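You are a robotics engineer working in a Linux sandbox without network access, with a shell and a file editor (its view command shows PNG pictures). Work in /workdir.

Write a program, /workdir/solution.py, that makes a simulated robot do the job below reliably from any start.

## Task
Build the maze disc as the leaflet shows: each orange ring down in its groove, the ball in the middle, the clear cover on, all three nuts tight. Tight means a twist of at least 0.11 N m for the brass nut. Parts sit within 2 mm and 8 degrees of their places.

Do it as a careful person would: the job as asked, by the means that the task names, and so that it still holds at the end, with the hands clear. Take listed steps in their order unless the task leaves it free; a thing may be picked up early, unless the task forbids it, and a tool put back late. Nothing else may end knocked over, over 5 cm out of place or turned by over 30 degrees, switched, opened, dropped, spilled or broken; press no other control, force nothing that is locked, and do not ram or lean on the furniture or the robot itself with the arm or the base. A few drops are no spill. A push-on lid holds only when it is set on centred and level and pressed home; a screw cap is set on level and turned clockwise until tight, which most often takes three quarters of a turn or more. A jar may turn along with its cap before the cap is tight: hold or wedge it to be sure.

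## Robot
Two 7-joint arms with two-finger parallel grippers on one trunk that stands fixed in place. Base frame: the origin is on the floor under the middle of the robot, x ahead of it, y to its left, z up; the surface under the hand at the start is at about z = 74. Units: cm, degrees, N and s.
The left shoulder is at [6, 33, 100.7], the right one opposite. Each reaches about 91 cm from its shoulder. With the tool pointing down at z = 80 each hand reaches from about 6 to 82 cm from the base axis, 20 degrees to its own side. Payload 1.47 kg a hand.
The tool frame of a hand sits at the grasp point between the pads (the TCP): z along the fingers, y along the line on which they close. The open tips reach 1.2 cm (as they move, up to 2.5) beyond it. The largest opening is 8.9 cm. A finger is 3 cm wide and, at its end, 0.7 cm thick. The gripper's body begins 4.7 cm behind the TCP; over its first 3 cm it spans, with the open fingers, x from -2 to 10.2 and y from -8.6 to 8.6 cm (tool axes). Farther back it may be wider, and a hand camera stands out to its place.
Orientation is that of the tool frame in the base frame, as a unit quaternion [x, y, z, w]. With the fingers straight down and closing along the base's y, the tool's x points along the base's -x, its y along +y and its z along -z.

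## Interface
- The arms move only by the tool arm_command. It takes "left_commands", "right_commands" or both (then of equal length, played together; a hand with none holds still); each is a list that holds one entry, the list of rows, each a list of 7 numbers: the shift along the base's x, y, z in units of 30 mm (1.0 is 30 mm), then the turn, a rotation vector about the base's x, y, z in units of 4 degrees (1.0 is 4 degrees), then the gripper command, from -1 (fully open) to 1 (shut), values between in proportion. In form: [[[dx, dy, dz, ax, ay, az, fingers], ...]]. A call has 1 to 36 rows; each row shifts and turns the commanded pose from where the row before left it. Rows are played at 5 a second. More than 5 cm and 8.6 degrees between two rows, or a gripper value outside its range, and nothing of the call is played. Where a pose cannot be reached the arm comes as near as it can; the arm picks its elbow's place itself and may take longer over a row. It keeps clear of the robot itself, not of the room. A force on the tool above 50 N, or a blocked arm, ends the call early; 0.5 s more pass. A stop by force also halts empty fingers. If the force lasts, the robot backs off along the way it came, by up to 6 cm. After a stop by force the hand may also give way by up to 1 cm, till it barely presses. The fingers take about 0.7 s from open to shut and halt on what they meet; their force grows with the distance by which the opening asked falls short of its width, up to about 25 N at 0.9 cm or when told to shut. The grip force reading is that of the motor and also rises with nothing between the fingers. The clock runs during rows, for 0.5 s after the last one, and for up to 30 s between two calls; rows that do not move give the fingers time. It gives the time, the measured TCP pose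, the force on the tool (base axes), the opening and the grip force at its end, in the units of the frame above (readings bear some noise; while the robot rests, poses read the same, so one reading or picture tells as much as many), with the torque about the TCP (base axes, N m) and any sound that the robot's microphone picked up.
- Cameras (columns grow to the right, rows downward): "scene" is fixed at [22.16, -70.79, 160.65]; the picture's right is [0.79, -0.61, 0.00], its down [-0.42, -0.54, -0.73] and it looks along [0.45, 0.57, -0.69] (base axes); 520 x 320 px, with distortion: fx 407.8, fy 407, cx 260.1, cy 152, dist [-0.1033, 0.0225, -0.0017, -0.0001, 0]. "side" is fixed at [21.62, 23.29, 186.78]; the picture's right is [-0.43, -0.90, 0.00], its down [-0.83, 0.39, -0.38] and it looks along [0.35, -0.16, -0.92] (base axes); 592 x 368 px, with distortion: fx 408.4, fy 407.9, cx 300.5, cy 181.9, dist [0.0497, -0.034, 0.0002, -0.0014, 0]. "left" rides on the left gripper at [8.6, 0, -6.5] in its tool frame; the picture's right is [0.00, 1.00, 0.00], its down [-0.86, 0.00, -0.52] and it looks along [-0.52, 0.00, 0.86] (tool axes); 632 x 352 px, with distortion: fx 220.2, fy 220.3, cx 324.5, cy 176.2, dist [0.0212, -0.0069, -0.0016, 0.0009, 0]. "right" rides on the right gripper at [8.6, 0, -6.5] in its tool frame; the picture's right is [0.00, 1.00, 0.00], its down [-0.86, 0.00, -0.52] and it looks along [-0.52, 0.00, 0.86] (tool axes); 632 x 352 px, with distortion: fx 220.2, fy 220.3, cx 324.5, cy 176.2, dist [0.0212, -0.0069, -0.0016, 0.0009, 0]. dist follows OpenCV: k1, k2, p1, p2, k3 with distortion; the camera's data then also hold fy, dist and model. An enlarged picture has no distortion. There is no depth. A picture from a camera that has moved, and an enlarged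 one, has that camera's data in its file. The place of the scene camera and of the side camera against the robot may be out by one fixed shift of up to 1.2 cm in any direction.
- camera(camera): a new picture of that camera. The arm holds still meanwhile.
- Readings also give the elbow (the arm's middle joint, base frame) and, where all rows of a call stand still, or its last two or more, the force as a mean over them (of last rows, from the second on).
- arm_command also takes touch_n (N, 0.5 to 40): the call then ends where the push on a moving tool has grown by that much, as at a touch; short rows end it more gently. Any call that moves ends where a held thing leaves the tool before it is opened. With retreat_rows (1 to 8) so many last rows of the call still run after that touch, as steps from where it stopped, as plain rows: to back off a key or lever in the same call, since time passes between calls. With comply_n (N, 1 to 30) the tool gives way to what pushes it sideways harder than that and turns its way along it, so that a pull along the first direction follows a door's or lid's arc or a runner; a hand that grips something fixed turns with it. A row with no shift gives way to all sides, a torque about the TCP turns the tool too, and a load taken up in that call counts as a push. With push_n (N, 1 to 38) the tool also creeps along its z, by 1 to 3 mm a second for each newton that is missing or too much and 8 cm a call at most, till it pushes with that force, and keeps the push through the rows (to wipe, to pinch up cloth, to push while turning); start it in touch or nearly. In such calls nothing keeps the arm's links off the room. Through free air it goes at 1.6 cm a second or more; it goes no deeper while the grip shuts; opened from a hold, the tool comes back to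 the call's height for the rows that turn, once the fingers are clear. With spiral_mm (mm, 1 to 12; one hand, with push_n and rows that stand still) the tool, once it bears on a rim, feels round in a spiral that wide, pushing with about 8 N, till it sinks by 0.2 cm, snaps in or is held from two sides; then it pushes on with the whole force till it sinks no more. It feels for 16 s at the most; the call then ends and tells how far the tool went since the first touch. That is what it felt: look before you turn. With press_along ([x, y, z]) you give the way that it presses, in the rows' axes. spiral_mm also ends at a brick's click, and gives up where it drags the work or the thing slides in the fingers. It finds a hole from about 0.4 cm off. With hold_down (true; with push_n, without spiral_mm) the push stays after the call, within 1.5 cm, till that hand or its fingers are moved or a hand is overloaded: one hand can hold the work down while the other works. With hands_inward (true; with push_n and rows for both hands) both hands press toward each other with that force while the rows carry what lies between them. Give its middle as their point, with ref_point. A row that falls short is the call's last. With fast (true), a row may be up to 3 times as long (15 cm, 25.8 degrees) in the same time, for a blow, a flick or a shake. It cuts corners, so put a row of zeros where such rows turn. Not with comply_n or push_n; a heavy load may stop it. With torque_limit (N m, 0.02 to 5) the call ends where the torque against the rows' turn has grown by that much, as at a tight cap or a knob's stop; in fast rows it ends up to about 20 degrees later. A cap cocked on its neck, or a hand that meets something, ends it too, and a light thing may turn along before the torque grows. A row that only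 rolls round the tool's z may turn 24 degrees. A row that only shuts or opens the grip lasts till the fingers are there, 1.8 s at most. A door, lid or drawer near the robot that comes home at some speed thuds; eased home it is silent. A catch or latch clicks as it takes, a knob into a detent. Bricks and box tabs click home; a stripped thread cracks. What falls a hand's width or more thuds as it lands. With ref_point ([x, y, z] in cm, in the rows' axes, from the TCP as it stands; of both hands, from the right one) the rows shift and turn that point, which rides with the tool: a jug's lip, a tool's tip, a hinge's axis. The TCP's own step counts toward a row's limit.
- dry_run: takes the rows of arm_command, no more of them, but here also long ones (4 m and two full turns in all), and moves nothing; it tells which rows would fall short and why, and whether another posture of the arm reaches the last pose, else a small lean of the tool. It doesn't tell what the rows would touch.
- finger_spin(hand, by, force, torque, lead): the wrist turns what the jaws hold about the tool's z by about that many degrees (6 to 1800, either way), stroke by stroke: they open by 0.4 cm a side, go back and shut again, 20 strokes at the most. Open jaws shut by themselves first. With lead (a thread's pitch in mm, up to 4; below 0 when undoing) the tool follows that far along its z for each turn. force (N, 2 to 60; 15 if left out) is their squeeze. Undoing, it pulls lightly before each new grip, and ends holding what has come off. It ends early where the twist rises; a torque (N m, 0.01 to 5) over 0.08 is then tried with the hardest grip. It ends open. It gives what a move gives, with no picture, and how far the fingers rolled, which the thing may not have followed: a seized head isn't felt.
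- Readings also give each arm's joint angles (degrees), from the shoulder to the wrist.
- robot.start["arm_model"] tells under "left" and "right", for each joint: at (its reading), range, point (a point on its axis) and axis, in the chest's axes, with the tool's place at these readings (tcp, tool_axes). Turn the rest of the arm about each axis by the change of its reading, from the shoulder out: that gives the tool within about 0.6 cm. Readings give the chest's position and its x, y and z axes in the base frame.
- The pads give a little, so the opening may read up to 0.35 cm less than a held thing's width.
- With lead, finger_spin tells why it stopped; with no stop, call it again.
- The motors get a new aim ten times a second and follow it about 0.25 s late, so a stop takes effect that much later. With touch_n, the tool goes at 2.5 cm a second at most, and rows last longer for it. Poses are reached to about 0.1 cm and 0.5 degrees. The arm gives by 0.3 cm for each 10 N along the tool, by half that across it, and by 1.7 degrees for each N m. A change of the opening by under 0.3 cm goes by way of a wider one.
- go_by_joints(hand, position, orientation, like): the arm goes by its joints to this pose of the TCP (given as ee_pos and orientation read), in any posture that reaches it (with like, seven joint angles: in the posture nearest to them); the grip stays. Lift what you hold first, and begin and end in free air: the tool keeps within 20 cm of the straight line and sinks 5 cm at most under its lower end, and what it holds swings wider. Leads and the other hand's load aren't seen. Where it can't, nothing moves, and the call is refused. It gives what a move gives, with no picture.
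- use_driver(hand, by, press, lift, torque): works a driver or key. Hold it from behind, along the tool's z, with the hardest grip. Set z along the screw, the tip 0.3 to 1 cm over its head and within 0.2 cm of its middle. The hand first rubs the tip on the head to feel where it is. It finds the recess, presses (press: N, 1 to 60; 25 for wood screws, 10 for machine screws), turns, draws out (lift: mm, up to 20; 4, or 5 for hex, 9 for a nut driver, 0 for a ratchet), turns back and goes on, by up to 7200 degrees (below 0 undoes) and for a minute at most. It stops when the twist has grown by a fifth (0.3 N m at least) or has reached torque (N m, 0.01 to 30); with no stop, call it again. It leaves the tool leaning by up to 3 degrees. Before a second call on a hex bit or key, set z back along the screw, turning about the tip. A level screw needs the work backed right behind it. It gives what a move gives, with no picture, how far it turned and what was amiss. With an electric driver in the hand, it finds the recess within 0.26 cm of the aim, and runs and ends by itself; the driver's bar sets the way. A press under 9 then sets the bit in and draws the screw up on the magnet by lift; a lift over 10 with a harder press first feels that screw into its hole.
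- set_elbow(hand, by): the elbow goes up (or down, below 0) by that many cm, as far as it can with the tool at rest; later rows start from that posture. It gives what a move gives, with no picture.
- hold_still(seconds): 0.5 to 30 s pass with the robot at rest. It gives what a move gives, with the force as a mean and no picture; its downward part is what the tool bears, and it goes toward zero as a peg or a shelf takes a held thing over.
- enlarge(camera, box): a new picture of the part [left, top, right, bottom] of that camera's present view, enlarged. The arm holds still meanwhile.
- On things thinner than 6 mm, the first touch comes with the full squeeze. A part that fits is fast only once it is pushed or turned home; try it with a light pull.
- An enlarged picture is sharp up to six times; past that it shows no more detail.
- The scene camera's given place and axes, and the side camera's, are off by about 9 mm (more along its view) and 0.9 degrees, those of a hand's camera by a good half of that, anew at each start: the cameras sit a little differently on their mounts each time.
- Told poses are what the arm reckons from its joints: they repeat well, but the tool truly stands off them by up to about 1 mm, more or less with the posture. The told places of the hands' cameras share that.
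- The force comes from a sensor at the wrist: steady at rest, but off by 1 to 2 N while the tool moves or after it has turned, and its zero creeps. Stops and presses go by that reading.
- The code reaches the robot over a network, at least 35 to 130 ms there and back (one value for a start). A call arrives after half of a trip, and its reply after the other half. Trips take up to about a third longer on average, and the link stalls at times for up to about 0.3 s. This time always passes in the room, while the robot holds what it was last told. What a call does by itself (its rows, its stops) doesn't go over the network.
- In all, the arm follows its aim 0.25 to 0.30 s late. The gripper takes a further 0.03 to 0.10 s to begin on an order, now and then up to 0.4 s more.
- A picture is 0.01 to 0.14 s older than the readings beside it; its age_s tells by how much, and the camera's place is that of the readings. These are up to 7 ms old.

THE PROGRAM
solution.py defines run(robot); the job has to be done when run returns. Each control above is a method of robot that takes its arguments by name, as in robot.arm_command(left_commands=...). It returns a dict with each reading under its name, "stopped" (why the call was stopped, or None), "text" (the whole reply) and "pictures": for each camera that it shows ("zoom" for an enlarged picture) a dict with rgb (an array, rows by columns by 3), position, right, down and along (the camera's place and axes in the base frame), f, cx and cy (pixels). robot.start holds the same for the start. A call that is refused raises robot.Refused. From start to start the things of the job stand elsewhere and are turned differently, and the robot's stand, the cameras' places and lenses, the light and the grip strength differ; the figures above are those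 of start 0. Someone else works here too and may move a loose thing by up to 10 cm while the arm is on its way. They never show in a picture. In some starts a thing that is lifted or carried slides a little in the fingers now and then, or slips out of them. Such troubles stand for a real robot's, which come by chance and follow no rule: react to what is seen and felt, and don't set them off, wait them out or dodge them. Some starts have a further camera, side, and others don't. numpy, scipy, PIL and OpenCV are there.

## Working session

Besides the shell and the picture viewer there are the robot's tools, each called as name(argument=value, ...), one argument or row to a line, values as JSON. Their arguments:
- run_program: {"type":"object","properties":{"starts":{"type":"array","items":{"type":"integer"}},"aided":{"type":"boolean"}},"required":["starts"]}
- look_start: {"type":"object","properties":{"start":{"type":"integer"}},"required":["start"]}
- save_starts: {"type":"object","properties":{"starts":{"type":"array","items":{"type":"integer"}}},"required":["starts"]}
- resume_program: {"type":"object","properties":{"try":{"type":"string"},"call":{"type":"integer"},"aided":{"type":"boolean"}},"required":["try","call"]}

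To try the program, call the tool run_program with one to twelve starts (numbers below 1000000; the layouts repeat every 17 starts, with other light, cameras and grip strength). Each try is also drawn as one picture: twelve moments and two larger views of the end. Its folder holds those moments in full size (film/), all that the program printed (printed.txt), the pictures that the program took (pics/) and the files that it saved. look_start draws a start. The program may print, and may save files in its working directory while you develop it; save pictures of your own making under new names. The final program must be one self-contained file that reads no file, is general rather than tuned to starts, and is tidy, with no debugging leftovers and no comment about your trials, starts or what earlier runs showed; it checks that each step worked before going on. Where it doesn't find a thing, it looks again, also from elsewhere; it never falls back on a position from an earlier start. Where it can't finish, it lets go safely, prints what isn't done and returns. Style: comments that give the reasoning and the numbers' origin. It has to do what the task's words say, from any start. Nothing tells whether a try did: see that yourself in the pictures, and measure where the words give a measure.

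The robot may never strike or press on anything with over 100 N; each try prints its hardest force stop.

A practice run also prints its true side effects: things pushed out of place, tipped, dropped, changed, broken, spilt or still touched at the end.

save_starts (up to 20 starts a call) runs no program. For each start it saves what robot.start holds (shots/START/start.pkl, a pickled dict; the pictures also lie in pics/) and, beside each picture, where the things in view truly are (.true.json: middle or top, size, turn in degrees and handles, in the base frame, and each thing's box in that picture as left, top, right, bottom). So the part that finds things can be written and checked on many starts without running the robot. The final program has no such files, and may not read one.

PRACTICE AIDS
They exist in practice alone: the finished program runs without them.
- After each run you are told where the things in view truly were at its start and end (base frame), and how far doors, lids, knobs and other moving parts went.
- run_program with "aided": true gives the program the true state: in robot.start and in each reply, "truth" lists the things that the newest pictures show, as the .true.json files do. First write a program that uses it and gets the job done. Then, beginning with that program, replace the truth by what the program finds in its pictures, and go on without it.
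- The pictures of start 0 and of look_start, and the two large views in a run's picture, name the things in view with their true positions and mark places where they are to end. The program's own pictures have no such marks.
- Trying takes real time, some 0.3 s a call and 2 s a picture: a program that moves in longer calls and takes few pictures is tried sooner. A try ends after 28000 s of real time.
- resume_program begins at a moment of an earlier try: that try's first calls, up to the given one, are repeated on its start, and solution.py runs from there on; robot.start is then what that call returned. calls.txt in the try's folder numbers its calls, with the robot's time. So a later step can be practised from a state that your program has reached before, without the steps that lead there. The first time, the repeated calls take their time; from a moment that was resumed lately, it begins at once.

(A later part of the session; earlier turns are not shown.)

```bash
cd /workdir && cat src/10_head.py src/20_view.py
```

```text
"""Build the green maze disc: four rings, the ball, the cover and three nuts.

Units are cm, degrees and N, in the robot's base frame unless a name says otherwise.

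The arm whose shoulder is nearer the dish builds. Either arm first moves a part that the
builder cannot take from straight above to a free place where it can. The rings have only
0.3 mm of play, so the hand cameras are calibrated on the dish, and each part is measured
in the fingers, in one picture with the dish, just before it goes in.
"""
import contextlib
import copy
import dataclasses
import functools
import itertools
import re

import cv2
import numpy as np
from scipy import ndimage
from scipy.optimize import least_squares
from scipy.spatial.transform import Rotation

# ---------------------------------------------------------------------------- the kit
# Sizes were measured in enlarged pictures of the parts. The dish's frame has its origin in
# the middle of its floor and its x toward the stud that the innermost bridge faces.
FLOOR_HEIGHT = 1.5        # of the dish's floor over the table
RIM_HEIGHT = 1.5          # of the rim over that floor
RIM_RADII = (9.0, 10.0)
FIXTURE_RADIUS = 11.4     # the grey plate that the dish is clamped to
GROOVE_DEPTH = 0.3
GROOVE_WIDTH = 0.465
STUD_RADIUS = 9.5         # of the circle that the three studs stand on
STUD_ANGLES = (0.0, 120.0, 240.0)
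STUD_TOP = 2.8            # over the floor
STUD_TIP = 0.15           # the radius of its flat end, inside the chamfer
STUD_PITCH_MM = 0.8       # the studs are 5 mm thick: M5
RING_HEIGHT = 1.8
RING_WALL = 0.4
RING_SPACING = 1.9
FIN_LENGTH, FIN_WIDTH = 1.3, 0.3
BALL_RADIUS = 0.6
POCKET_DEPTH = 0.2        # of the flat place for the ball, under the floor
BALL_DRIFT = 0.04         # it lands that much nearer the hand's camera than it is let go
COVER_RADII, COVER_THICKNESS = (9.85, 10.14), 0.3       # the radii of its opaque edge
HOLE_RADIUS = 0.32
KNOB_RADIUS, KNOB_TOP = 1.1, 1.9
NUT_RADIUS, NUT_HEIGHT = 1.0, 1.5
NUT_FACE, NUT_BORE = 0.92, 0.29                         # radii on its flat top
NUT_COLLAR = 0.56         # both the radius and the height of the collar under its knurl
NUT_LEAD_IN = 0.52        # how far it sinks over a stud before its thread begins
TWIST_NEEDED = 0.11       # N m, from the task
TWIST_AIM = 0.17          # half as much again, since the wrist's reading is rough

LEAFLET_RUN = 0.72        # a leaflet leans back by 19 cm over its height of 26.5

# -------------------------------------------------------------------------- the robot
TABLE_GUESS = 74.0        # from the robot's description; felt before it is relied on
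DOWN = np.diag([-1.0, 1.0, -1.0])              # the tool pointing down at yaw 0
CAMERA_AT = np.array([8.6, 0.0, -6.5])         # the hand camera in the tool frame, to 3 mm
CAMERA_AXES = np.array([[0.0, -0.8562, -0.5166], [1.0, 0.0, 0.0], [0.0, -0.5166, 0.8562]])
CAMERA_SLANT = 31.1       # degrees between its view and the fingers
ARM_STRETCH = 64.9        # shoulder to wrist with a straight elbow, from arm_model
WRIST_BACK, WRIST_ASIDE = 24.7, 7.6            # the wrist's middle from the TCP, likewise
FULL_OPENING = 8.9
FINGER_END, FINGER_TAPER = 0.7, 0.5            # a fingertip's thickness, and its growth per cm
UP = np.array([0.0, 0.0, 1.0])


class Trouble(Exception):
    """An attempt at a step has failed; another may work."""


class Hopeless(Exception):
    """A step cannot be done."""


# ----------------------------------------------------------------------------- geometry
def turn(vector):
    """The rotation matrix of a rotation vector in degrees."""
    return Rotation.from_rotvec(vector, degrees=True).as_matrix()


def turn_vector(matrix):
    return Rotation.from_matrix(matrix).as_rotvec(degrees=True)


def wrap(angle, period=360.0):
    return (angle + period / 2) % period - period / 2


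def radial(angle):
    """Level unit vectors at these bearings."""
    a = np.radians(angle)
    return np.stack([np.cos(a), np.sin(a), np.zeros_like(a)], axis=-1)


def bearing(vector):
    return np.degrees(np.arctan2(vector[..., 1], vector[..., 0]))


def apart(a, b):
    """The level distance between points."""
    return np.linalg.norm(np.asarray(a)[..., :2] - np.asarray(b)[..., :2], axis=-1)


def swing(a, b):
    """The rotation vector of the shortest turn from direction a to direction b."""
    axis = np.cross(a, b)
    sine = np.linalg.norm(axis)
    return axis / max(sine, 1e-9) * np.degrees(np.arctan2(sine, np.dot(a, b)))


def upright(axes):
    """A tool's axes, swung so that it points straight down."""
    return turn(swing(axes[:, 2], -UP)) @ axes


@dataclasses.dataclass
class Pose:
    p: np.ndarray
    R: np.ndarray

    @staticmethod
    def level(p, yaw=0.0):
        return Pose(np.array(p, float), turn(yaw * UP))

    @staticmethod
    def tool(p, yaw, lean=0.0):
        """A tool that points down, then leans about its closing line (away from its camera)."""
        return Pose(np.array(p, float), turn(yaw * UP) @ turn([0.0, -lean, 0.0]) @ DOWN)

    def __matmul__(self, other):
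        return Pose(self.p + self.R @ other.p, self.R @ other.R)

    def __call__(self, points):
        return np.asarray(points, float) @ self.R.T + self.p

    def inverse(self):
        return Pose(-self.R.T @ self.p, self.R.T)

    def shifted(self, by):
        return Pose(self.p + by, self.R)

    def nudged(self, six):
        """Shifted by six[:3] and turned about its own origin by six[3:], in base axes."""
        return Pose(self.p + six[:3], turn(six[3:]) @ self.R)

    def error_to(self, other):
        """The six numbers that nudge this pose into the other."""
        return np.r_[other.p - self.p, turn_vector(other.R @ self.R.T)]

    def backed(self, distance):
        """A tool, drawn back along its fingers."""
        return self.shifted(-distance * self.R[:, 2])

    def at_height(self, z):
        return self.shifted((z - self.p[2]) * UP)

    @property
    def yaw(self):
        return bearing(turn(swing(self.R[:, 2], UP)) @ self.R[:, 0])

    @property
    def tilt(self):
        return np.degrees(np.arctan2(np.hypot(*self.R[:2, 2]), self.R[2, 2]))

    @property
    def toppled(self):
        return self.tilt > 45


def fingertip(opening):
    """How far the tips reach beyond the TCP: they swing on 5.5 cm links, 1.24 when fully open."""
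    return np.sqrt(5.5 ** 2 - (opening / 2 - 0.9) ** 2) - 2.96


def finger_blocks(opening):
    """The fingers as boxes in the tool frame: thin ends, thicker backs, and their links."""
    tip, blocks = fingertip(opening), []
    for half_width, thickness, front, back in ((1.6, 0.75, 0.0, 1.6), (1.6, 1.3, 1.3, 6.0),
                                               (1.8, 3.6, 3.8, 8.0)):
        for side in (-1, 1):
            blocks.append([[x, side * (opening / 2 + y), tip - z] for x in (-half_width, half_width)
                           for y in (-0.05, thickness) for z in (front, back)])
    return np.array(blocks)


# ----------------------------------------------------------------------------- pictures
def remembered(method):
    """Keep what a method of a view computes from its pixels."""
    def wrapper(view, *arguments):
        key = (method.__name__, *arguments)
        if key not in view.derived:
            view.derived[key] = method(view, *arguments)
        return view.derived[key]
    return wrapper


WOOD = np.array([185.0, 165.0, 132.0])      # red, green and blue of the table, cast aside


class View:
    """A picture with its camera's geometry.

    mount is how the camera truly sits against its told place: a shift and a rotation
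    vector in its own axes. For a hand camera, opening is that of the fingers in front of it,
    and place is its told place in the tool frame.
    """

    def __init__(self, picture, mount=np.zeros(6), opening=None, place=CAMERA_AT):
        self.rgb = picture["rgb"].astype(np.float32)
        self.height, self.width = self.rgb.shape[:2]
        u, _, vt = np.linalg.svd(np.array([picture[k] for k in ("right", "down", "along")]).T)
        self.told = Pose(np.array(picture["position"], float), u @ vt)
        self.focal = np.array([picture["f"], picture.get("fy", picture["f"])])
        # The given centre counts from the picture's corner, array indices from a pixel's middle.
        self.centre = np.array([picture["cx"], picture["cy"]]) - 0.5
        self.dist = np.array(picture.get("dist", np.zeros(5)), float)
        self.opening, self.place, self.derived = opening, place, {}
        self.set_mount(mount)

    def set_mount(self, mount):
        self.pose = self.told @ Pose(mount[:3], turn(mount[3:]))
        self.hidden = None

    @property
    def tool(self):
        """The hand's pose, which the camera's data give more finely than the readings do."""
        return self.told @ Pose(self.place, CAMERA_AXES).inverse()

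    def hidden_mask(self):
        if self.hidden is None:
            self.hidden = np.zeros((self.height, self.width), np.uint8)
            for block in finger_blocks(self.opening) if self.opening is not None else ():
                corners = np.round(self.project(self.tool(block))).astype(np.int32)
                cv2.fillConvexPoly(self.hidden, cv2.convexHull(corners), 1)
            self.hidden = cv2.dilate(self.hidden, np.ones((7, 7)))
        return self.hidden

    def hides(self, points):
        return self.sample(self.hidden_mask(), points, 0.0) > 0

    def without(self, rings):
        """This view, with these (ring, pose) pairs and 1.5 mm around them hidden like the fingers."""
        view = copy.copy(self)
        view.hidden = self.hidden_mask()
        for ring, pose in rings:
            width = int(0.3 * self.scale(pose.p) + 3) | 1
            view.hidden = view.hidden | cv2.dilate(ring.faces(self, pose), np.ones((width, width)))
        return view

    def project(self, points):
        """The pixels of points; those behind or far beside the lens land outside the picture."""
        q = (np.asarray(points, float) - self.pose.p) @ self.pose.R
        depth = np.maximum(q[..., 2], 1e-3)
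        x, y = np.clip(q[..., 0] / depth, -2, 2), np.clip(q[..., 1] / depth, -2, 2)
        k1, k2, p1, p2, k3 = self.dist
        r = x * x + y * y
        gain = 1 + r * (k1 + r * (k2 + r * k3))
        bent = np.stack([x * gain + 2 * p1 * x * y + p2 * (r + 2 * x * x),
                         y * gain + p1 * (r + 2 * y * y) + 2 * p2 * x * y], axis=-1)
        return bent * self.focal + self.centre

    def rays(self, pixels):
        """Unit directions through these pixels."""
        lens = np.array([[self.focal[0], 0, self.centre[0]], [0, self.focal[1], self.centre[1]],
                         [0, 0, 1]])
        flat = cv2.undistortPoints(np.array(pixels, float).reshape(-1, 1, 2), lens, self.dist)
        rays = np.c_[flat.reshape(-1, 2), np.ones(len(flat))] @ self.pose.R.T
        return rays / np.linalg.norm(rays, axis=1, keepdims=True)

    def on_plane(self, pixels, z):
        rays = self.rays(pixels)
        return self.pose.p + rays * ((z - self.pose.p[2]) / rays[:, 2:])

    def scale(self, point):
        """Pixels per cm at that point."""
        return self.focal[0] / max((point - self.pose.p) @ self.pose.R[:, 2], 1.0)

    def facing(self, point):
        """A frame at that point whose z runs to the lens."""
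        return Pose(point, turn(swing(UP, (self.pose.p - point) / np.linalg.norm(self.pose.p - point))))

    def shows(self, points, border=0):
        uv = self.project(points)
        return ((uv >= border) & (uv <= [self.width - 1 - border, self.height - 1 - border])).all(-1)

    def sample(self, image, points, outside=np.nan):
        """What image (of this view's size) holds where these points appear."""
        return pick(image, self.project(points), outside)

    @remembered
    def tint(self, first, second):
        """How much one colour channel outweighs another, against the same on the table.

        Ratios are alike in light and shade, and the table takes out the camera's colour cast.
        Where a picture has too little of it, wood's usual colour stands in.
        """
        def ratio(colours):
            a, b = colours[..., first], colours[..., second]
            return (a - b) / (a + b + 20)

        red, green, blue = np.moveaxis(cv2.blur(self.rgb, (3, 3)), -1, 0)
        wood = (green > 70) & (green < 1.08 * red) & (green > 0.7 * red) & (blue > 0.42 * red) & (blue < 0.95 * green)
        return ratio(self.rgb) - np.median(ratio(self.rgb[wood] if wood.mean() > 0.15 else WOOD))

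    @remembered
    def orange(self):
        """0 to 1. An overexposed top face is tinted only 0.08 more than the table, a side 0.3."""
        return np.clip((self.tint(0, 1) - 0.03) / 0.07, 0, 1)

    @remembered
    def brass(self):
        """1 where it is much poorer in blue than the table, and neither as red as a ring nor green."""
        redder = cv2.blur(self.tint(0, 1), (3, 3))
        return ((cv2.blur(self.tint(1, 2), (3, 3)) > 0.1) & (redder > -0.09) & (redder < 0.18)).astype(np.float32)

    @remembered
    def greenness(self):
        return self.rgb[..., 1] - (self.rgb[..., 0] + self.rgb[..., 2]) / 2

    @remembered
    def dish_light(self):
        """High on the dish's lit faces, also where they glare; low in the grooves and beside it."""
        return self.rgb[..., 1] - 0.3 * (self.rgb[..., 0] + self.rgb[..., 2])

    @remembered
    def brightness(self):
        return self.rgb.mean(axis=2)

    @remembered
    def roughness(self):
        """The relative change of colour from pixel to pixel, less that of the grain."""
        slope = np.sqrt(sum((ndimage.gaussian_filter(np.log(self.rgb + 20), (0.8, 0.8, 0), order=order) ** 2).sum(axis=2)
                            for order in ((1, 0, 0), (0, 1, 0))))
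        return np.maximum(slope - 3 * np.percentile(slope, 25), 0)

    @remembered
    def bare(self):
        """1 where the table shows, lit or shaded: wood's own tints stay within 0.04."""
        like_wood = (abs(cv2.blur(self.tint(0, 1), (3, 3))) < 0.04) & (abs(cv2.blur(self.tint(1, 2), (3, 3))) < 0.06)
        return (like_wood & (self.roughness() < 0.03)).astype(np.float32)


def pick(image, pixels, outside=np.nan):
    """Interpolated values of an image at pixels (an array with at least two leading axes, or one)."""
    grid = np.asarray(pixels, np.float32)
    flat = grid.reshape(-1, grid.shape[-2], 2)
    values = cv2.remap(np.asarray(image, np.float32), flat, None, cv2.INTER_LINEAR,
                       borderMode=cv2.BORDER_CONSTANT, borderValue=(outside,) * 4)
    return values.reshape(grid.shape[:-1] + image.shape[2:])


def level_grid(centre, half, step, z):
    """Points of a level grid around centre; the array's axes run along x and y."""
    half_x, half_y = np.broadcast_to(half, 2)
    xs = centre[0] + step * np.arange(-round(half_x / step), round(half_x / step) + 1)
    ys = centre[1] + step * np.arange(-round(half_y / step), round(half_y / step) + 1)
    return np.stack(np.broadcast_arrays(xs[:, None], ys[None, :], z), axis=-1)


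def band(inner, outer, step, half=None):
    """A square kernel that averages over an annulus (a disc, with inner = 0)."""
    grid = level_grid((0, 0), half or outer + step, step, 0.0)
    radius = np.linalg.norm(grid, axis=-1)
    kernel = np.clip((outer - radius) / step + 0.5, 0, 1)
    if inner > 0:
        kernel *= np.clip((radius - inner) / step + 0.5, 0, 1)
    return kernel / kernel.sum()


def blur(image, kernel):
    return cv2.filter2D(np.asarray(image, np.float32), -1, kernel.astype(np.float32), borderType=cv2.BORDER_REPLICATE)


def peaks(score, least, spacing, most=6):
    """Indices of the highest local maxima, the best first."""
    top = (score >= least) & (score == ndimage.maximum_filter(score, int(spacing) | 1))
    found = []
    for index in sorted(map(tuple, np.argwhere(top)), key=lambda i: -score[i]):
        if all(np.hypot(index[0] - i, index[1] - j) > spacing / 2 for i, j in found):
            found.append(index)
            if len(found) == most:
                break
    return found


@dataclasses.dataclass
class Edges:
    """Model points, each paired with the line in a picture on which its edge was found."""
    view: View
    points: np.ndarray
    pixels: np.ndarray
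    normals: np.ndarray
    scale: float
    sought: int

    def misfit(self, pose):
        """How far each point lies from its edge, in cm at the part."""
        off = self.view.project(pose(self.points)) - self.pixels
        return (off * self.normals).sum(axis=1) / self.scale


def across(view, pose, points, tangents):
    """The pixels of model points, and unit normals of their edges in the picture."""
    uv = view.project(pose(points))
    along = view.project(pose(points + 0.01 * tangents)) - uv
    along /= np.maximum(np.linalg.norm(along, axis=1, keepdims=True), 1e-9)
    return uv, along[:, ::-1] * [1, -1]


def find_edges(view, image, pose, points, uv, normals, reach, least):
    """Look up to reach cm along each normal for the steepest rise of image, of least per pixel.

    In a colour image any change counts as a rise.
    """
    scale = view.scale(pose.p)
    inside = view.shows(pose(points), border=3) & ~view.hides(pose(points))
    points, uv, normals = points[inside], uv[inside], normals[inside]
    if not len(points):
        return Edges(view, points, uv, normals, scale, 0)
    span = np.ceil(max(reach * scale, 1.5)) + 2
    steps = np.arange(-span, span + 0.1, 0.5)
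    profile = pick(image, uv[:, None] + normals[:, None] * steps[:, None])
    slope = np.nan_to_num(2 * ndimage.gaussian_filter1d(profile, 1.6, axis=1, order=1, mode="nearest"))
    if slope.ndim == 3:
        slope = np.linalg.norm(slope, axis=2)
    best = slope[:, 3:-3].argmax(axis=1) + 3
    before, at, after = (slope[np.arange(len(best)), best + k] for k in (-1, 0, 1))
    good = (at > least) & (at >= before) & (at >= after)
    offset = steps[best] + 0.25 * (before - after) / np.minimum(before - 2 * at + after, -1e-6)
    found = uv + normals * offset[:, None]
    return Edges(view, points[good], found[good], normals[good], scale, len(points))


def edge_field(view, grid, step, masked=True):
    """The direction across the edges on a flat grid, as the cosine and the sine of twice its angle.

    Only an edge's direction counts, and hardly its contrast, so that the faint outline of a
    mirroring ball weighs as much as the bright spots on it. Grain and clutter cancel out.
    """
    middle = grid[len(grid) // 2, grid.shape[1] // 2]
    pixels_a_step = step * view.scale(middle)
    patch = view.sample(cv2.GaussianBlur(view.rgb, (0, 0), max(pixels_a_step / 2, 0.3)), grid)
    width = max(0.8 / pixels_a_step, 0.8)
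    dx, dy = (np.nan_to_num(ndimage.gaussian_filter(patch, (width, width, 0), order=order))
              for order in ((1, 0, 0), (0, 1, 0)))
    power = (dx ** 2 + dy ** 2).sum(axis=2)
    weight = ~(view.hides(grid) & masked) / (power + 4 * np.percentile(power, 30) + 0.3)
    return weight * (dx ** 2 - dy ** 2).sum(axis=2), weight * (2 * dx * dy).sum(axis=2)


def circle_score(view, grid, step, radius, masked=True):
    """For each point of a flat grid, the share of a circle around it that lies on an edge."""
    cosine, sine = edge_field(view, grid, step, masked)
    circle = band(radius - step, radius + step, step)
    twice = 2 * np.radians(bearing(level_grid((0, 0), len(circle) // 2, 1, 0.0)))
    return blur(cosine, circle * np.cos(twice)) + blur(sine, circle * np.sin(twice))


def contour_score(field, step, points, tangents):
    """Likewise for any contour in the plane of an edge field. The tangents' lengths weigh its points."""
    half = int(abs(points).max() / step) + 3
    cells, weights = tuple(np.round(points / step).astype(int).T + half), np.linalg.norm(tangents, axis=1)
    twice, score = 2 * np.radians(bearing(tangents) + 90), 0.0
    for image, part in zip(field, (np.cos(twice), np.sin(twice))):
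        kernel = np.zeros((2 * half + 1, 2 * half + 1))
        np.add.at(kernel, cells, part * weights / weights.sum())
        score = score + blur(image, kernel)
    return score


def best_of(score, grid, allowed=True):
    """The grid's point with the highest score, and that score."""
    index = np.unravel_index(np.where(allowed, score, -np.inf).argmax(), score.shape)
    return grid[index], score[index]


def fit_pose(edges_of, views, start, sigma, reaches, within=0.05):
    """Fit a shape's edges in these views, searching less far each round.

    sigma says how far the pose may stray from start: shifts along and turns about x, y, z.
    Returns the pose and the share of the edge points that lie within so many cm of an edge.
    """
    six, share = np.zeros(6), 0.0
    for reach in reaches:
        sets = [edges_of(view, start.nudged(six), reach) for view in views]
        if sum(len(edges.points) for edges in sets) < 8:
            share = 0.0
            continue
        noise = max(reach / 6, 0.015)

        def residuals(x):
            pose = start.nudged(x)
            misfit = np.concatenate([edges.misfit(pose) for edges in sets]) / noise
            # Cauchy's loss on the edges alone, so that wrong matches cannot pull.
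            return np.r_[np.sign(misfit) * np.sqrt(np.log1p(misfit ** 2)), x / sigma]

        six = least_squares(residuals, six, x_scale=np.minimum(sigma, 1.0), max_nfev=12).x
        pose = start.nudged(six)
        hits = sum((abs(e.misfit(pose)) < max(within, 0.8 / e.scale)).sum() for e in sets)
        share = hits / sum(edges.sought for edges in sets)
    return start.nudged(six), share


ON_TABLE = np.array([3.0, 3.0, 0.01, 0.02, 0.02, 30.0])     # sigma of a part that lies flat
FREE = np.array([1.0, 1.0, 0.5, 4.0, 4.0, 15.0])            # sigma of a part in any attitude
NO_YAW = np.array([1.0, 1.0, 1.0, 1.0, 1.0, 0.001])         # a factor on these, for round parts
```

```bash
cd /workdir && cat src/30_shapes.py
```

```text
# ------------------------------------------------------------------------------- shapes
def segment(a, b, count):
    """Points along a straight edge, clear of its ends, with their tangents."""
    a, b = np.array(a, float), np.array(b, float)
    points = a + np.linspace(0.2, 0.8, count)[:, None] * (b - a)
    return points, np.tile((b - a) / np.linalg.norm(b - a), (count, 1))


def around(centre, radius, height=0.0):
    """Points that enclose an upright cylinder standing on centre."""
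    circle = centre + radius * radial(np.arange(0.0, 360.0, 20.0))
    return np.vstack([circle, circle + height * UP])


def arc(radius, z, first=0.0, last=360.0, spacing=0.25):
    """Points along a level arc, with their outward directions."""
    count = max(int(np.radians(last - first) * radius / spacing), 24)
    out = radial(first + (np.arange(count) + 0.5) * (last - first) / count)
    return radius * out + z * UP, out


@dataclasses.dataclass
class Grip:
    """A way to hold a part."""
    hand: Pose            # the tool in the part's frame
    lean: float
    opening: float        # of the fingers on the way down
    width: float          # of what they close on
    cost: float = 0.0

    @property
    def narrow(self):
        """The opening between the rings. The gripper makes a change under 0.3 cm by way of a wider one."""
        return self.width + 0.4

    def fits(self, opening):
        """Whether shut fingers at this opening hold the part. The pads give by up to 0.35 cm."""
        return max(self.width - 0.4, 0.2) < opening < self.width + 0.3


def grip_at(point, depth, yaw, lean, opening, width, cost=0.0, ground=0.0, aside=None):
    """A grip whose pads hold point (in the part's frame) depth cm behind their tips, and aside cm along the tool's x.

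    A leaning finger's lower corner leads by up to 1.5 cm, half its width, times the lean's
    sine; the point is then taken nearer to that corner, which stays 0.15 cm over ground.
    """
    sine, cosine = np.sin(np.radians(lean)), np.cos(np.radians(lean))
    aside = np.clip(3 * sine, -0.8, 0.8) if aside is None else aside
    depth = min(depth, (point[2] - ground - 0.15 - 1.5 * abs(sine) + aside * sine) / cosine)
    hand = Pose.tool(point, yaw, lean)
    held = np.array([aside, 0.0, fingertip(width) - depth])
    return Grip(hand.shifted(-hand.R @ held), lean, opening, width, cost + abs(lean) / 10)


class Part:
    """A loose part. Its frame has the origin in the middle of its foot.

    Each kind tells its name, its extent (a radius), its height, its seats in the dish's frame,
    its solids (upright tubes: x, y, inner and outer radius, top) and its grips. Those that can
    topple in a fall also tell their middle, their corners and their turning grips.
    """
    pose = None           # where it was last seen
    home = None           # where it last lay outside the dish
    missing = True        # it has not been seen yet, or not since it was found gone
    fitted = False
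    failed_grips = ()     # hand poses from which it could not be taken
    leeway = (0.6, 8.0)   # cm and degrees by which it may sit off in the fingers and still go in
    perches = (0.0,)      # how high over the dish's floor, or over the cover, it may lie after a fall

    def outline(self, pose, margin):
        return around(pose.p, self.extent + margin, self.height)

    def middle_height(self, axes):
        """How high its middle is when it touches the ground in that attitude."""
        return -((self.corners - self.middle) @ axes[2]).min()

    def ground_under(self, pose):
        """The point under its middle, on whatever it lies on."""
        return pose(self.middle) - self.middle_height(pose.R) * UP

    def resting(self, view, middle, axes, ground):
        """Its pose in that attitude on ground of that height, with its middle on the line of sight through middle."""
        middle = view.on_plane(view.project(middle), ground + self.middle_height(axes))[0]
        return Pose(middle - axes @ self.middle, axes)

    def gauge(self, arm, held, rings):
        """Its pose in the tool frame, within about 1 cm of held, or None. These rings may lie behind it."""
        view = arm.look_at(self.outline(arm.pose @ held, 1.0)).without(rings)
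        pose = self.measure_aloft(view, view.tool @ held)
        return pose and view.tool.inverse() @ pose

    def confirm(self, view, pose):
        """Halfway between pose and what this second look shows. None if they are 2 mm apart: it has slid."""
        seen, share = fit_pose(self.edges, [view], pose, FREE / 8, (0.2, 0.12, 0.08))
        rim = around(np.zeros(3), self.extent)
        print("    confirm", share, np.linalg.norm(seen(rim) - pose(rim), axis=1).max() * 10)  #D
        same = share > 0.65 and np.linalg.norm(seen(rim) - pose(rim), axis=1).max() < 0.22
        return pose.nudged(pose.error_to(seen) / 2) if same else None


TOP, SIDE = 1, 2          # a ring's faces


class Ring(Part):
    """One maze ring; its x runs through its gap."""
    perches = (0.0, 1.5, 0.75, 2.25)      # on the floor, on other rings, half on them, or on a stud
    middle = RING_HEIGHT / 2 * UP

    def __init__(self, name, radius, gap, fin, bridge, bridge_width):
        self.name, self.radius, self.gap, self.fin = name, radius, gap, fin
        self.bridge, self.bridge_width = bridge, bridge_width
        self.inner, self.outer = radius - RING_WALL / 2, radius + RING_WALL / 2
        self.extent, self.height = self.outer + FIN_LENGTH, RING_HEIGHT
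        self.topples = radius < 5         # the two large rings are too wide to turn over in a fall of 7 cm
        self.seats = [Pose.level(-GROOVE_DEPTH * UP, bridge)]
        self.solids = [(0, 0, self.inner, self.outer, RING_HEIGHT)] + [
            (*r * radial(fin)[:2], 0, 0.2, RING_HEIGHT) for r in self.outer + np.array([0.3, 0.7, 1.1])]

        lines = []
        for r in (self.inner, self.outer):
            for z in (0.0, RING_HEIGHT):
                points, out = arc(r, z, gap / 2 + 1, 359 - gap / 2)
                lines.append((points, np.cross(UP, out)))
        for end in radial(np.array([gap / 2, -gap / 2])):
            for r in (self.inner, self.outer):
                lines.append(segment(r * end, r * end + RING_HEIGHT * UP, 8))
            for z in (0.0, RING_HEIGHT):
                lines.append(segment(self.inner * end + z * UP, self.outer * end + z * UP, 4))
        # The fin stands on the dish's floor, so it ends a groove's depth above the ring's foot.
        out, side = radial(fin), radial(fin + 90) * FIN_WIDTH / 2
        outline = np.array([self.radius * out + side, self.extent * out + side,
                            self.extent * out - side, self.radius * out - side])
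        low, high = outline + GROOVE_DEPTH * UP, outline + RING_HEIGHT * UP
        for a, b in ((low[0], low[1]), (low[3], low[2]), (high[0], high[1]), (high[3], high[2]),
                     (low[1], high[1]), (low[2], high[2])):
            lines.append(segment(a, b, 6))
        self.points, self.tangents = (np.vstack(part) for part in zip(*lines))

        ribs = radial(np.linspace(gap / 2, 360 - gap / 2, 49))
        feet = np.stack([r * ends for r in (self.inner, self.outer) for ends in (ribs[:-1], ribs[1:])], axis=1)
        self.corners = np.vstack([np.hstack([feet, feet + RING_HEIGHT * UP]), [np.vstack([low, high])]])

    def shown_end(self, view, pose):
        """The height, in its own frame, of the flat face that the camera sees. That counts as its top."""
        return RING_HEIGHT * (pose.inverse()(view.pose.p)[2] > 0)

    def faces(self, view, pose):
        """A picture of it alone: SIDE or TOP where that face shows, else 0."""
        faces = np.zeros((view.height, view.width), np.uint8)
        corners = np.round(view.project(pose(self.corners)) * 8).astype(np.int32)
        for face, blocks in ((SIDE, corners), (TOP, corners[:, 4:] if self.shown_end(view, pose) else corners[:, :4])):
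            for block in blocks:
                cv2.fillConvexPoly(faces, cv2.convexHull(block), face, shift=3)
        return faces

    def edges(self, view, pose, reach, lowest=-1.0):
        """The top may glare and look like the table, or be shaded and look like the sides. So a wide
        search looks only for where a side's orange begins, and a narrow one for any change of colour."""
        uv, normals = across(view, pose, self.points, self.tangents)
        faces = self.faces(view, pose)
        ahead, behind = (np.round(pick(faces, uv + step * normals, 0.0)) for step in (2, -2))
        normals = normals * np.sign(ahead - behind)[:, None]
        keep, image = abs(ahead - behind) == SIDE, 60 * cv2.blur(view.orange(), (3, 3))
        if reach < 0.17:
            keep, image = np.where(self.points[:, 2] == self.shown_end(view, pose), ahead != behind, keep), view.rgb
        keep &= self.points[:, 2] > lowest
        return find_edges(view, image, pose, self.points[keep], uv[keep], normals[keep], reach, least=4.0)

    def upper_edges(self, view, pose, reach):
        """For a ring that may stand in its groove, which hides its foot."""
        return self.edges(view, pose, reach, lowest=2 * GROOVE_DEPTH)

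    def grips(self, lean, aside=None):
        """By the wall, one finger inside, or across the ring if that fits between the fingers."""
        def half_depth(wall):
            """The fingers thicken behind their tips. Opened by 2 mm, they have to stay clear of a wall of that radius."""
            channel = np.sqrt(wall ** 2 - 1.5 ** 2) - (wall + RING_WALL - RING_SPACING)
            return min((channel - 0.24 - FINGER_END) / FINGER_TAPER, 0.6) / 2 if lean == 0 else 0.5

        grips = []
        for angle in np.arange(0.0, 360.0, 10.0):
            if self.outer < FULL_OPENING / 2 - 0.5:
                # Both pads need wall under them, and neither may sweep the fin.
                off_gap = abs(wrap(angle, 180)) - self.gap / 2
                off_fin = abs(wrap(angle - self.fin, 180)) - np.degrees(np.arctan2(1.7, self.outer))
                depth = half_depth(self.inner + RING_SPACING)
                if min(off_gap, off_fin) > 14:
                    grips.append(grip_at((RING_HEIGHT - depth) * UP, depth, angle + 90, lean, min(2 * self.outer + 1.2, FULL_OPENING),
                                         2 * self.outer, 10 / min(off_gap, off_fin), aside=aside))
            if self.inner > 3:
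                spare = min(abs(wrap(angle)) - self.gap / 2, abs(wrap(angle - self.fin))) - np.degrees(2.2 / self.radius)
                # The flat inner pad bridges the curve: its corners, 1.5 cm out, touch first.
                width = self.outer - np.sqrt(self.inner ** 2 - 1.4 ** 2)
                depth = half_depth(self.inner)
                point = (self.outer - width / 2) * radial(angle) + (RING_HEIGHT - depth) * UP
                if spare > 0:
                    grips += [grip_at(point, depth, angle + side, lean, width + 1.2, width,
                                      3 / (spare + 3) + 3 * (self.inner < 4), aside=aside) for side in (90, -90)]
        return grips

    def turning_grips(self, pose):
        """A ring on its side is taken by its flat faces, 1.1 cm deep. One that is upside down is its own mirror image.

        With that one's gap away from the camera, the leaning hand sets it on the gap's ends, where it cannot roll.
        """
        if pose.tilt < 135:
            middle, heading = pose(self.middle), bearing(pose.R[:, 2])
            grips = [grip_at(middle, 1.1 - self.outer, heading + side, lean, RING_HEIGHT + 1.2, RING_HEIGHT, aside=0.0)
                     for side in (90, -90) for lean in (0, -20, -40)]
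            return [dataclasses.replace(grip, hand=pose.inverse() @ grip.hand) for grip in grips]
        mirrored = Ring(self.name, self.radius, self.gap, -self.fin, self.bridge, self.bridge_width)
        flip = Pose(RING_HEIGHT * UP, turn([180.0, 0.0, 0.0]))
        return [dataclasses.replace(grip, hand=flip @ grip.hand, cost=grip.cost + 10 * (1 + grip.hand.R[0, 0]))
                for lean in (20, 10) for grip in mirrored.grips(lean, aside=0.0)]

    def spot(self, view, grid, step):
        """Rough places of this ring standing on the grid's plane: a circle with orange above it."""
        orange = np.array([view.sample(view.orange(), grid + z * UP, 0.0) for z in np.linspace(0, RING_HEIGHT, 5)])
        score = (blur(orange.mean(axis=0), band(self.inner + 0.05, self.outer - 0.05, step))
                 - blur(orange.min(axis=0), band(self.outer + 0.4, self.outer + 0.9, step))
                 - blur(orange.min(axis=0), band(max(self.inner - 0.9, 0), self.inner - 0.4, step)))
        return [Pose.level(grid[index]) for index in peaks(score, 0.35, 3 / step, 2)]

    def spot_on_dish(self, view, grid, step):
        return self.spot(view, grid, step)

    def spot_on_side(self, view, grid, step):
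        """Rough places of this ring standing like a wheel: at least half as much orange as that shows from above."""
        orange = view.sample(view.orange(), grid + self.outer * UP, 0.0) * ~view.hides(grid + self.outer * UP)
        area = blur(orange, band(0, self.outer + 0.5, step)) * np.pi * (self.outer + 0.5) ** 2
        return [Pose.level(grid[index]) for index in peaks(area, self.outer * RING_HEIGHT, 2 * self.extent / step, 4)]

    def lying(self, view, ground):
        """Of all the ways in which it may lie near that point, the one that overlaps the orange best, or None.

        It rests upright, upside down, or on its side: on the gap's ends, or rolled till its fin touches down.
        """
        facing, step = view.facing(ground + self.middle), self.extent / 40
        flat = level_grid((0, 0), self.extent + self.outer + 1, step, 0.0)
        seen = view.shows(facing(flat)) & ~view.hides(facing(flat))
        orange = view.sample(view.orange(), facing(flat), 0.0) * seen
        if orange.sum() * step ** 2 < self.outer * RING_HEIGHT:
            return None
        roll = np.degrees(np.arccos(self.outer / self.extent) + FIN_WIDTH / 2 / self.extent)
        rests = [np.eye(3), turn([180.0, 0.0, 0.0])] + [turn([0.0, 90.0, 0.0]) @ turn(-down * UP)
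                                                        for down in (0.0, self.fin + roll, self.fin - roll)]
        found = []
        for axes in (turn(heading * UP) @ rest for rest in rests for heading in range(0, 360, 5)):
            faces = self.faces(view, self.resting(view, facing.p, axes, ground[2]))
            shape = view.sample(faces > 0, facing(level_grid((0, 0), 48 * step, step, 0.0)), 0.0)
            common = blur(orange, shape)
            shift, overlap = best_of(common / (orange.sum() + blur(seen, shape) - common), flat, apart(flat, (0, 0)) < self.outer + 1)
            found.append((self.resting(view, facing(shift), axes, ground[2]), overlap))
        self.table = np.reshape([f[1] for f in found], (5, -1)).max(axis=1)  #D
        return max(found, key=lambda entry: entry[1])[0]

    def standing(self, view, near):
        """Its upright pose within about 2 cm of near, flat or else tilted, and how well that matches."""
        starts = self.spot(view, level_grid(near.p, self.outer + 3, 0.1, near.p[2]), 0.1)[:1]
        for start, sigma in [(start, ON_TABLE) for start in starts] + [(start, FREE) for start in starts + [near]]:
            centred = fit_pose(self.edges, [view], start, sigma * NO_YAW, (0.5, 0.25, 0.12))[0]
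            pose, share = fit_pose(self.edges, [view], self.turned(view, centred), sigma, (0.25, 0.12, 0.08))
            print("      ring share", share)  #D
            if share > 0.7:
                return pose, share
        # Partly in its groove, it shows no foot.
        return fit_pose(self.upper_edges, [view], near, FREE / 4, (0.16, 0.16, 0.12, 0.08))

    def measure(self, view, near):
        """Its pose, or None. Upside down it nearly passes as upright: only the fin is on the wrong side."""
        ground = self.ground_under(near)
        pose, share = self.standing(view, Pose.level(ground) if near.toppled else near)
        other = self.lying(view, ground) if self.topples else None
        if other and other.toppled:
            other, match = fit_pose(self.edges, [view], other, ON_TABLE / 10, (0.25, 0.12, 0.08))
            print("      ring toppled", round(other.tilt), match, share, self.table)  #D
            if match > max(share, 0.65):
                return other
        return pose if share > 0.7 else None

    def measure_aloft(self, view, near):
        pose, share = fit_pose(self.edges, [view], near, FREE, (1.0, 0.5, 0.25, 0.12, 0.08))
        print("      ring aloft share", share)  #D
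        return pose if share > 0.7 else None

    def turned(self, view, pose):
        """pose, turned about its axis so that gap and fin lie where the picture has them.

        A side that isn't orange speaks against a turn; a top, which may glare, hardly does.
        """
        votes = {face: (view.orange() - doubt) * (view.hidden_mask() == 0) for face, doubt in ((SIDE, 0.5), (TOP, 0.2))}

        def score(pose):
            faces = self.faces(view, pose)
            return sum(votes[face][faces == face].sum() for face in votes)

        yaws = np.arange(0.0, 360.0, np.degrees(0.25 / self.extent))
        return max((pose @ Pose.level((0, 0, 0), yaw) for yaw in yaws), key=score)


# In the leaflet's order. The angles: the gap's width, the fin's place from the gap, and the
# place and width of the bridge in the ring's groove.
RINGS = (Ring("largest ring", 7.3, 12.3, -100.0, 70.0, 11.6),
         Ring("large ring", 5.4, 17.0, -175.0, -70.0, 15.8),
         Ring("small ring", 3.5, 27.0, 70.0, 160.0, 25.0),
         Ring("smallest ring", 1.6, 67.3, -140.0, 0.0, 62.0))


class Dish:
    """The dish's edges, each with the direction in which the green lies beside it, and its solids."""
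    solids = [(0, 0, 0, FIXTURE_RADIUS, 0.0), (0, 0, *RIM_RADII, RIM_HEIGHT)] + [
        (*STUD_RADIUS * radial(angle)[:2], 0, 0.25, STUD_TOP) for angle in STUD_ANGLES]

    def __init__(self):
        lines = []
        for ring in RINGS:
            half = ring.bridge_width / 2
            for sign in (-1, 1):
                # Inside the smallest ring the floor is sunk for the ball.
                if sign > 0 or ring is not RINGS[-1]:
                    points, out = arc(ring.radius + sign * GROOVE_WIDTH / 2, 0.0,
                                      ring.bridge + half + 3, ring.bridge - half + 357)
                    lines.append((points, sign * out))
                end = ring.bridge + sign * half
                points, _ = segment(ring.inner * radial(end), ring.outer * radial(end), 8)
                lines.append((points, np.tile(radial(end - sign * 90), (8, 1))))
        for radius, sign in zip(RIM_RADII, (1, -1)):
            points, out = arc(radius, RIM_HEIGHT, spacing=0.35)
            lines.append((points, sign * out))
        self.points, self.greenward = (np.vstack(part) for part in zip(*lines))

    def edges(self, view, pose, reach):
        uv, normals = across(view, pose, self.points, np.cross(UP, self.greenward))
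        green = view.project(pose(self.points + 0.01 * self.greenward)) - uv
        normals = normals * np.sign((green * normals).sum(axis=1))[:, None]
        # The rim's edges are sharp only on the side away from the camera.
        eye = pose.inverse()(view.pose.p)
        far = ((eye - self.points) * self.points)[:, :2].sum(axis=1) < 0
        keep = (self.points[:, 2] == 0) | far
        return find_edges(view, view.dish_light(), pose, self.points[keep], uv[keep], normals[keep],
                          reach, least=4.0)


DISH = Dish()
```

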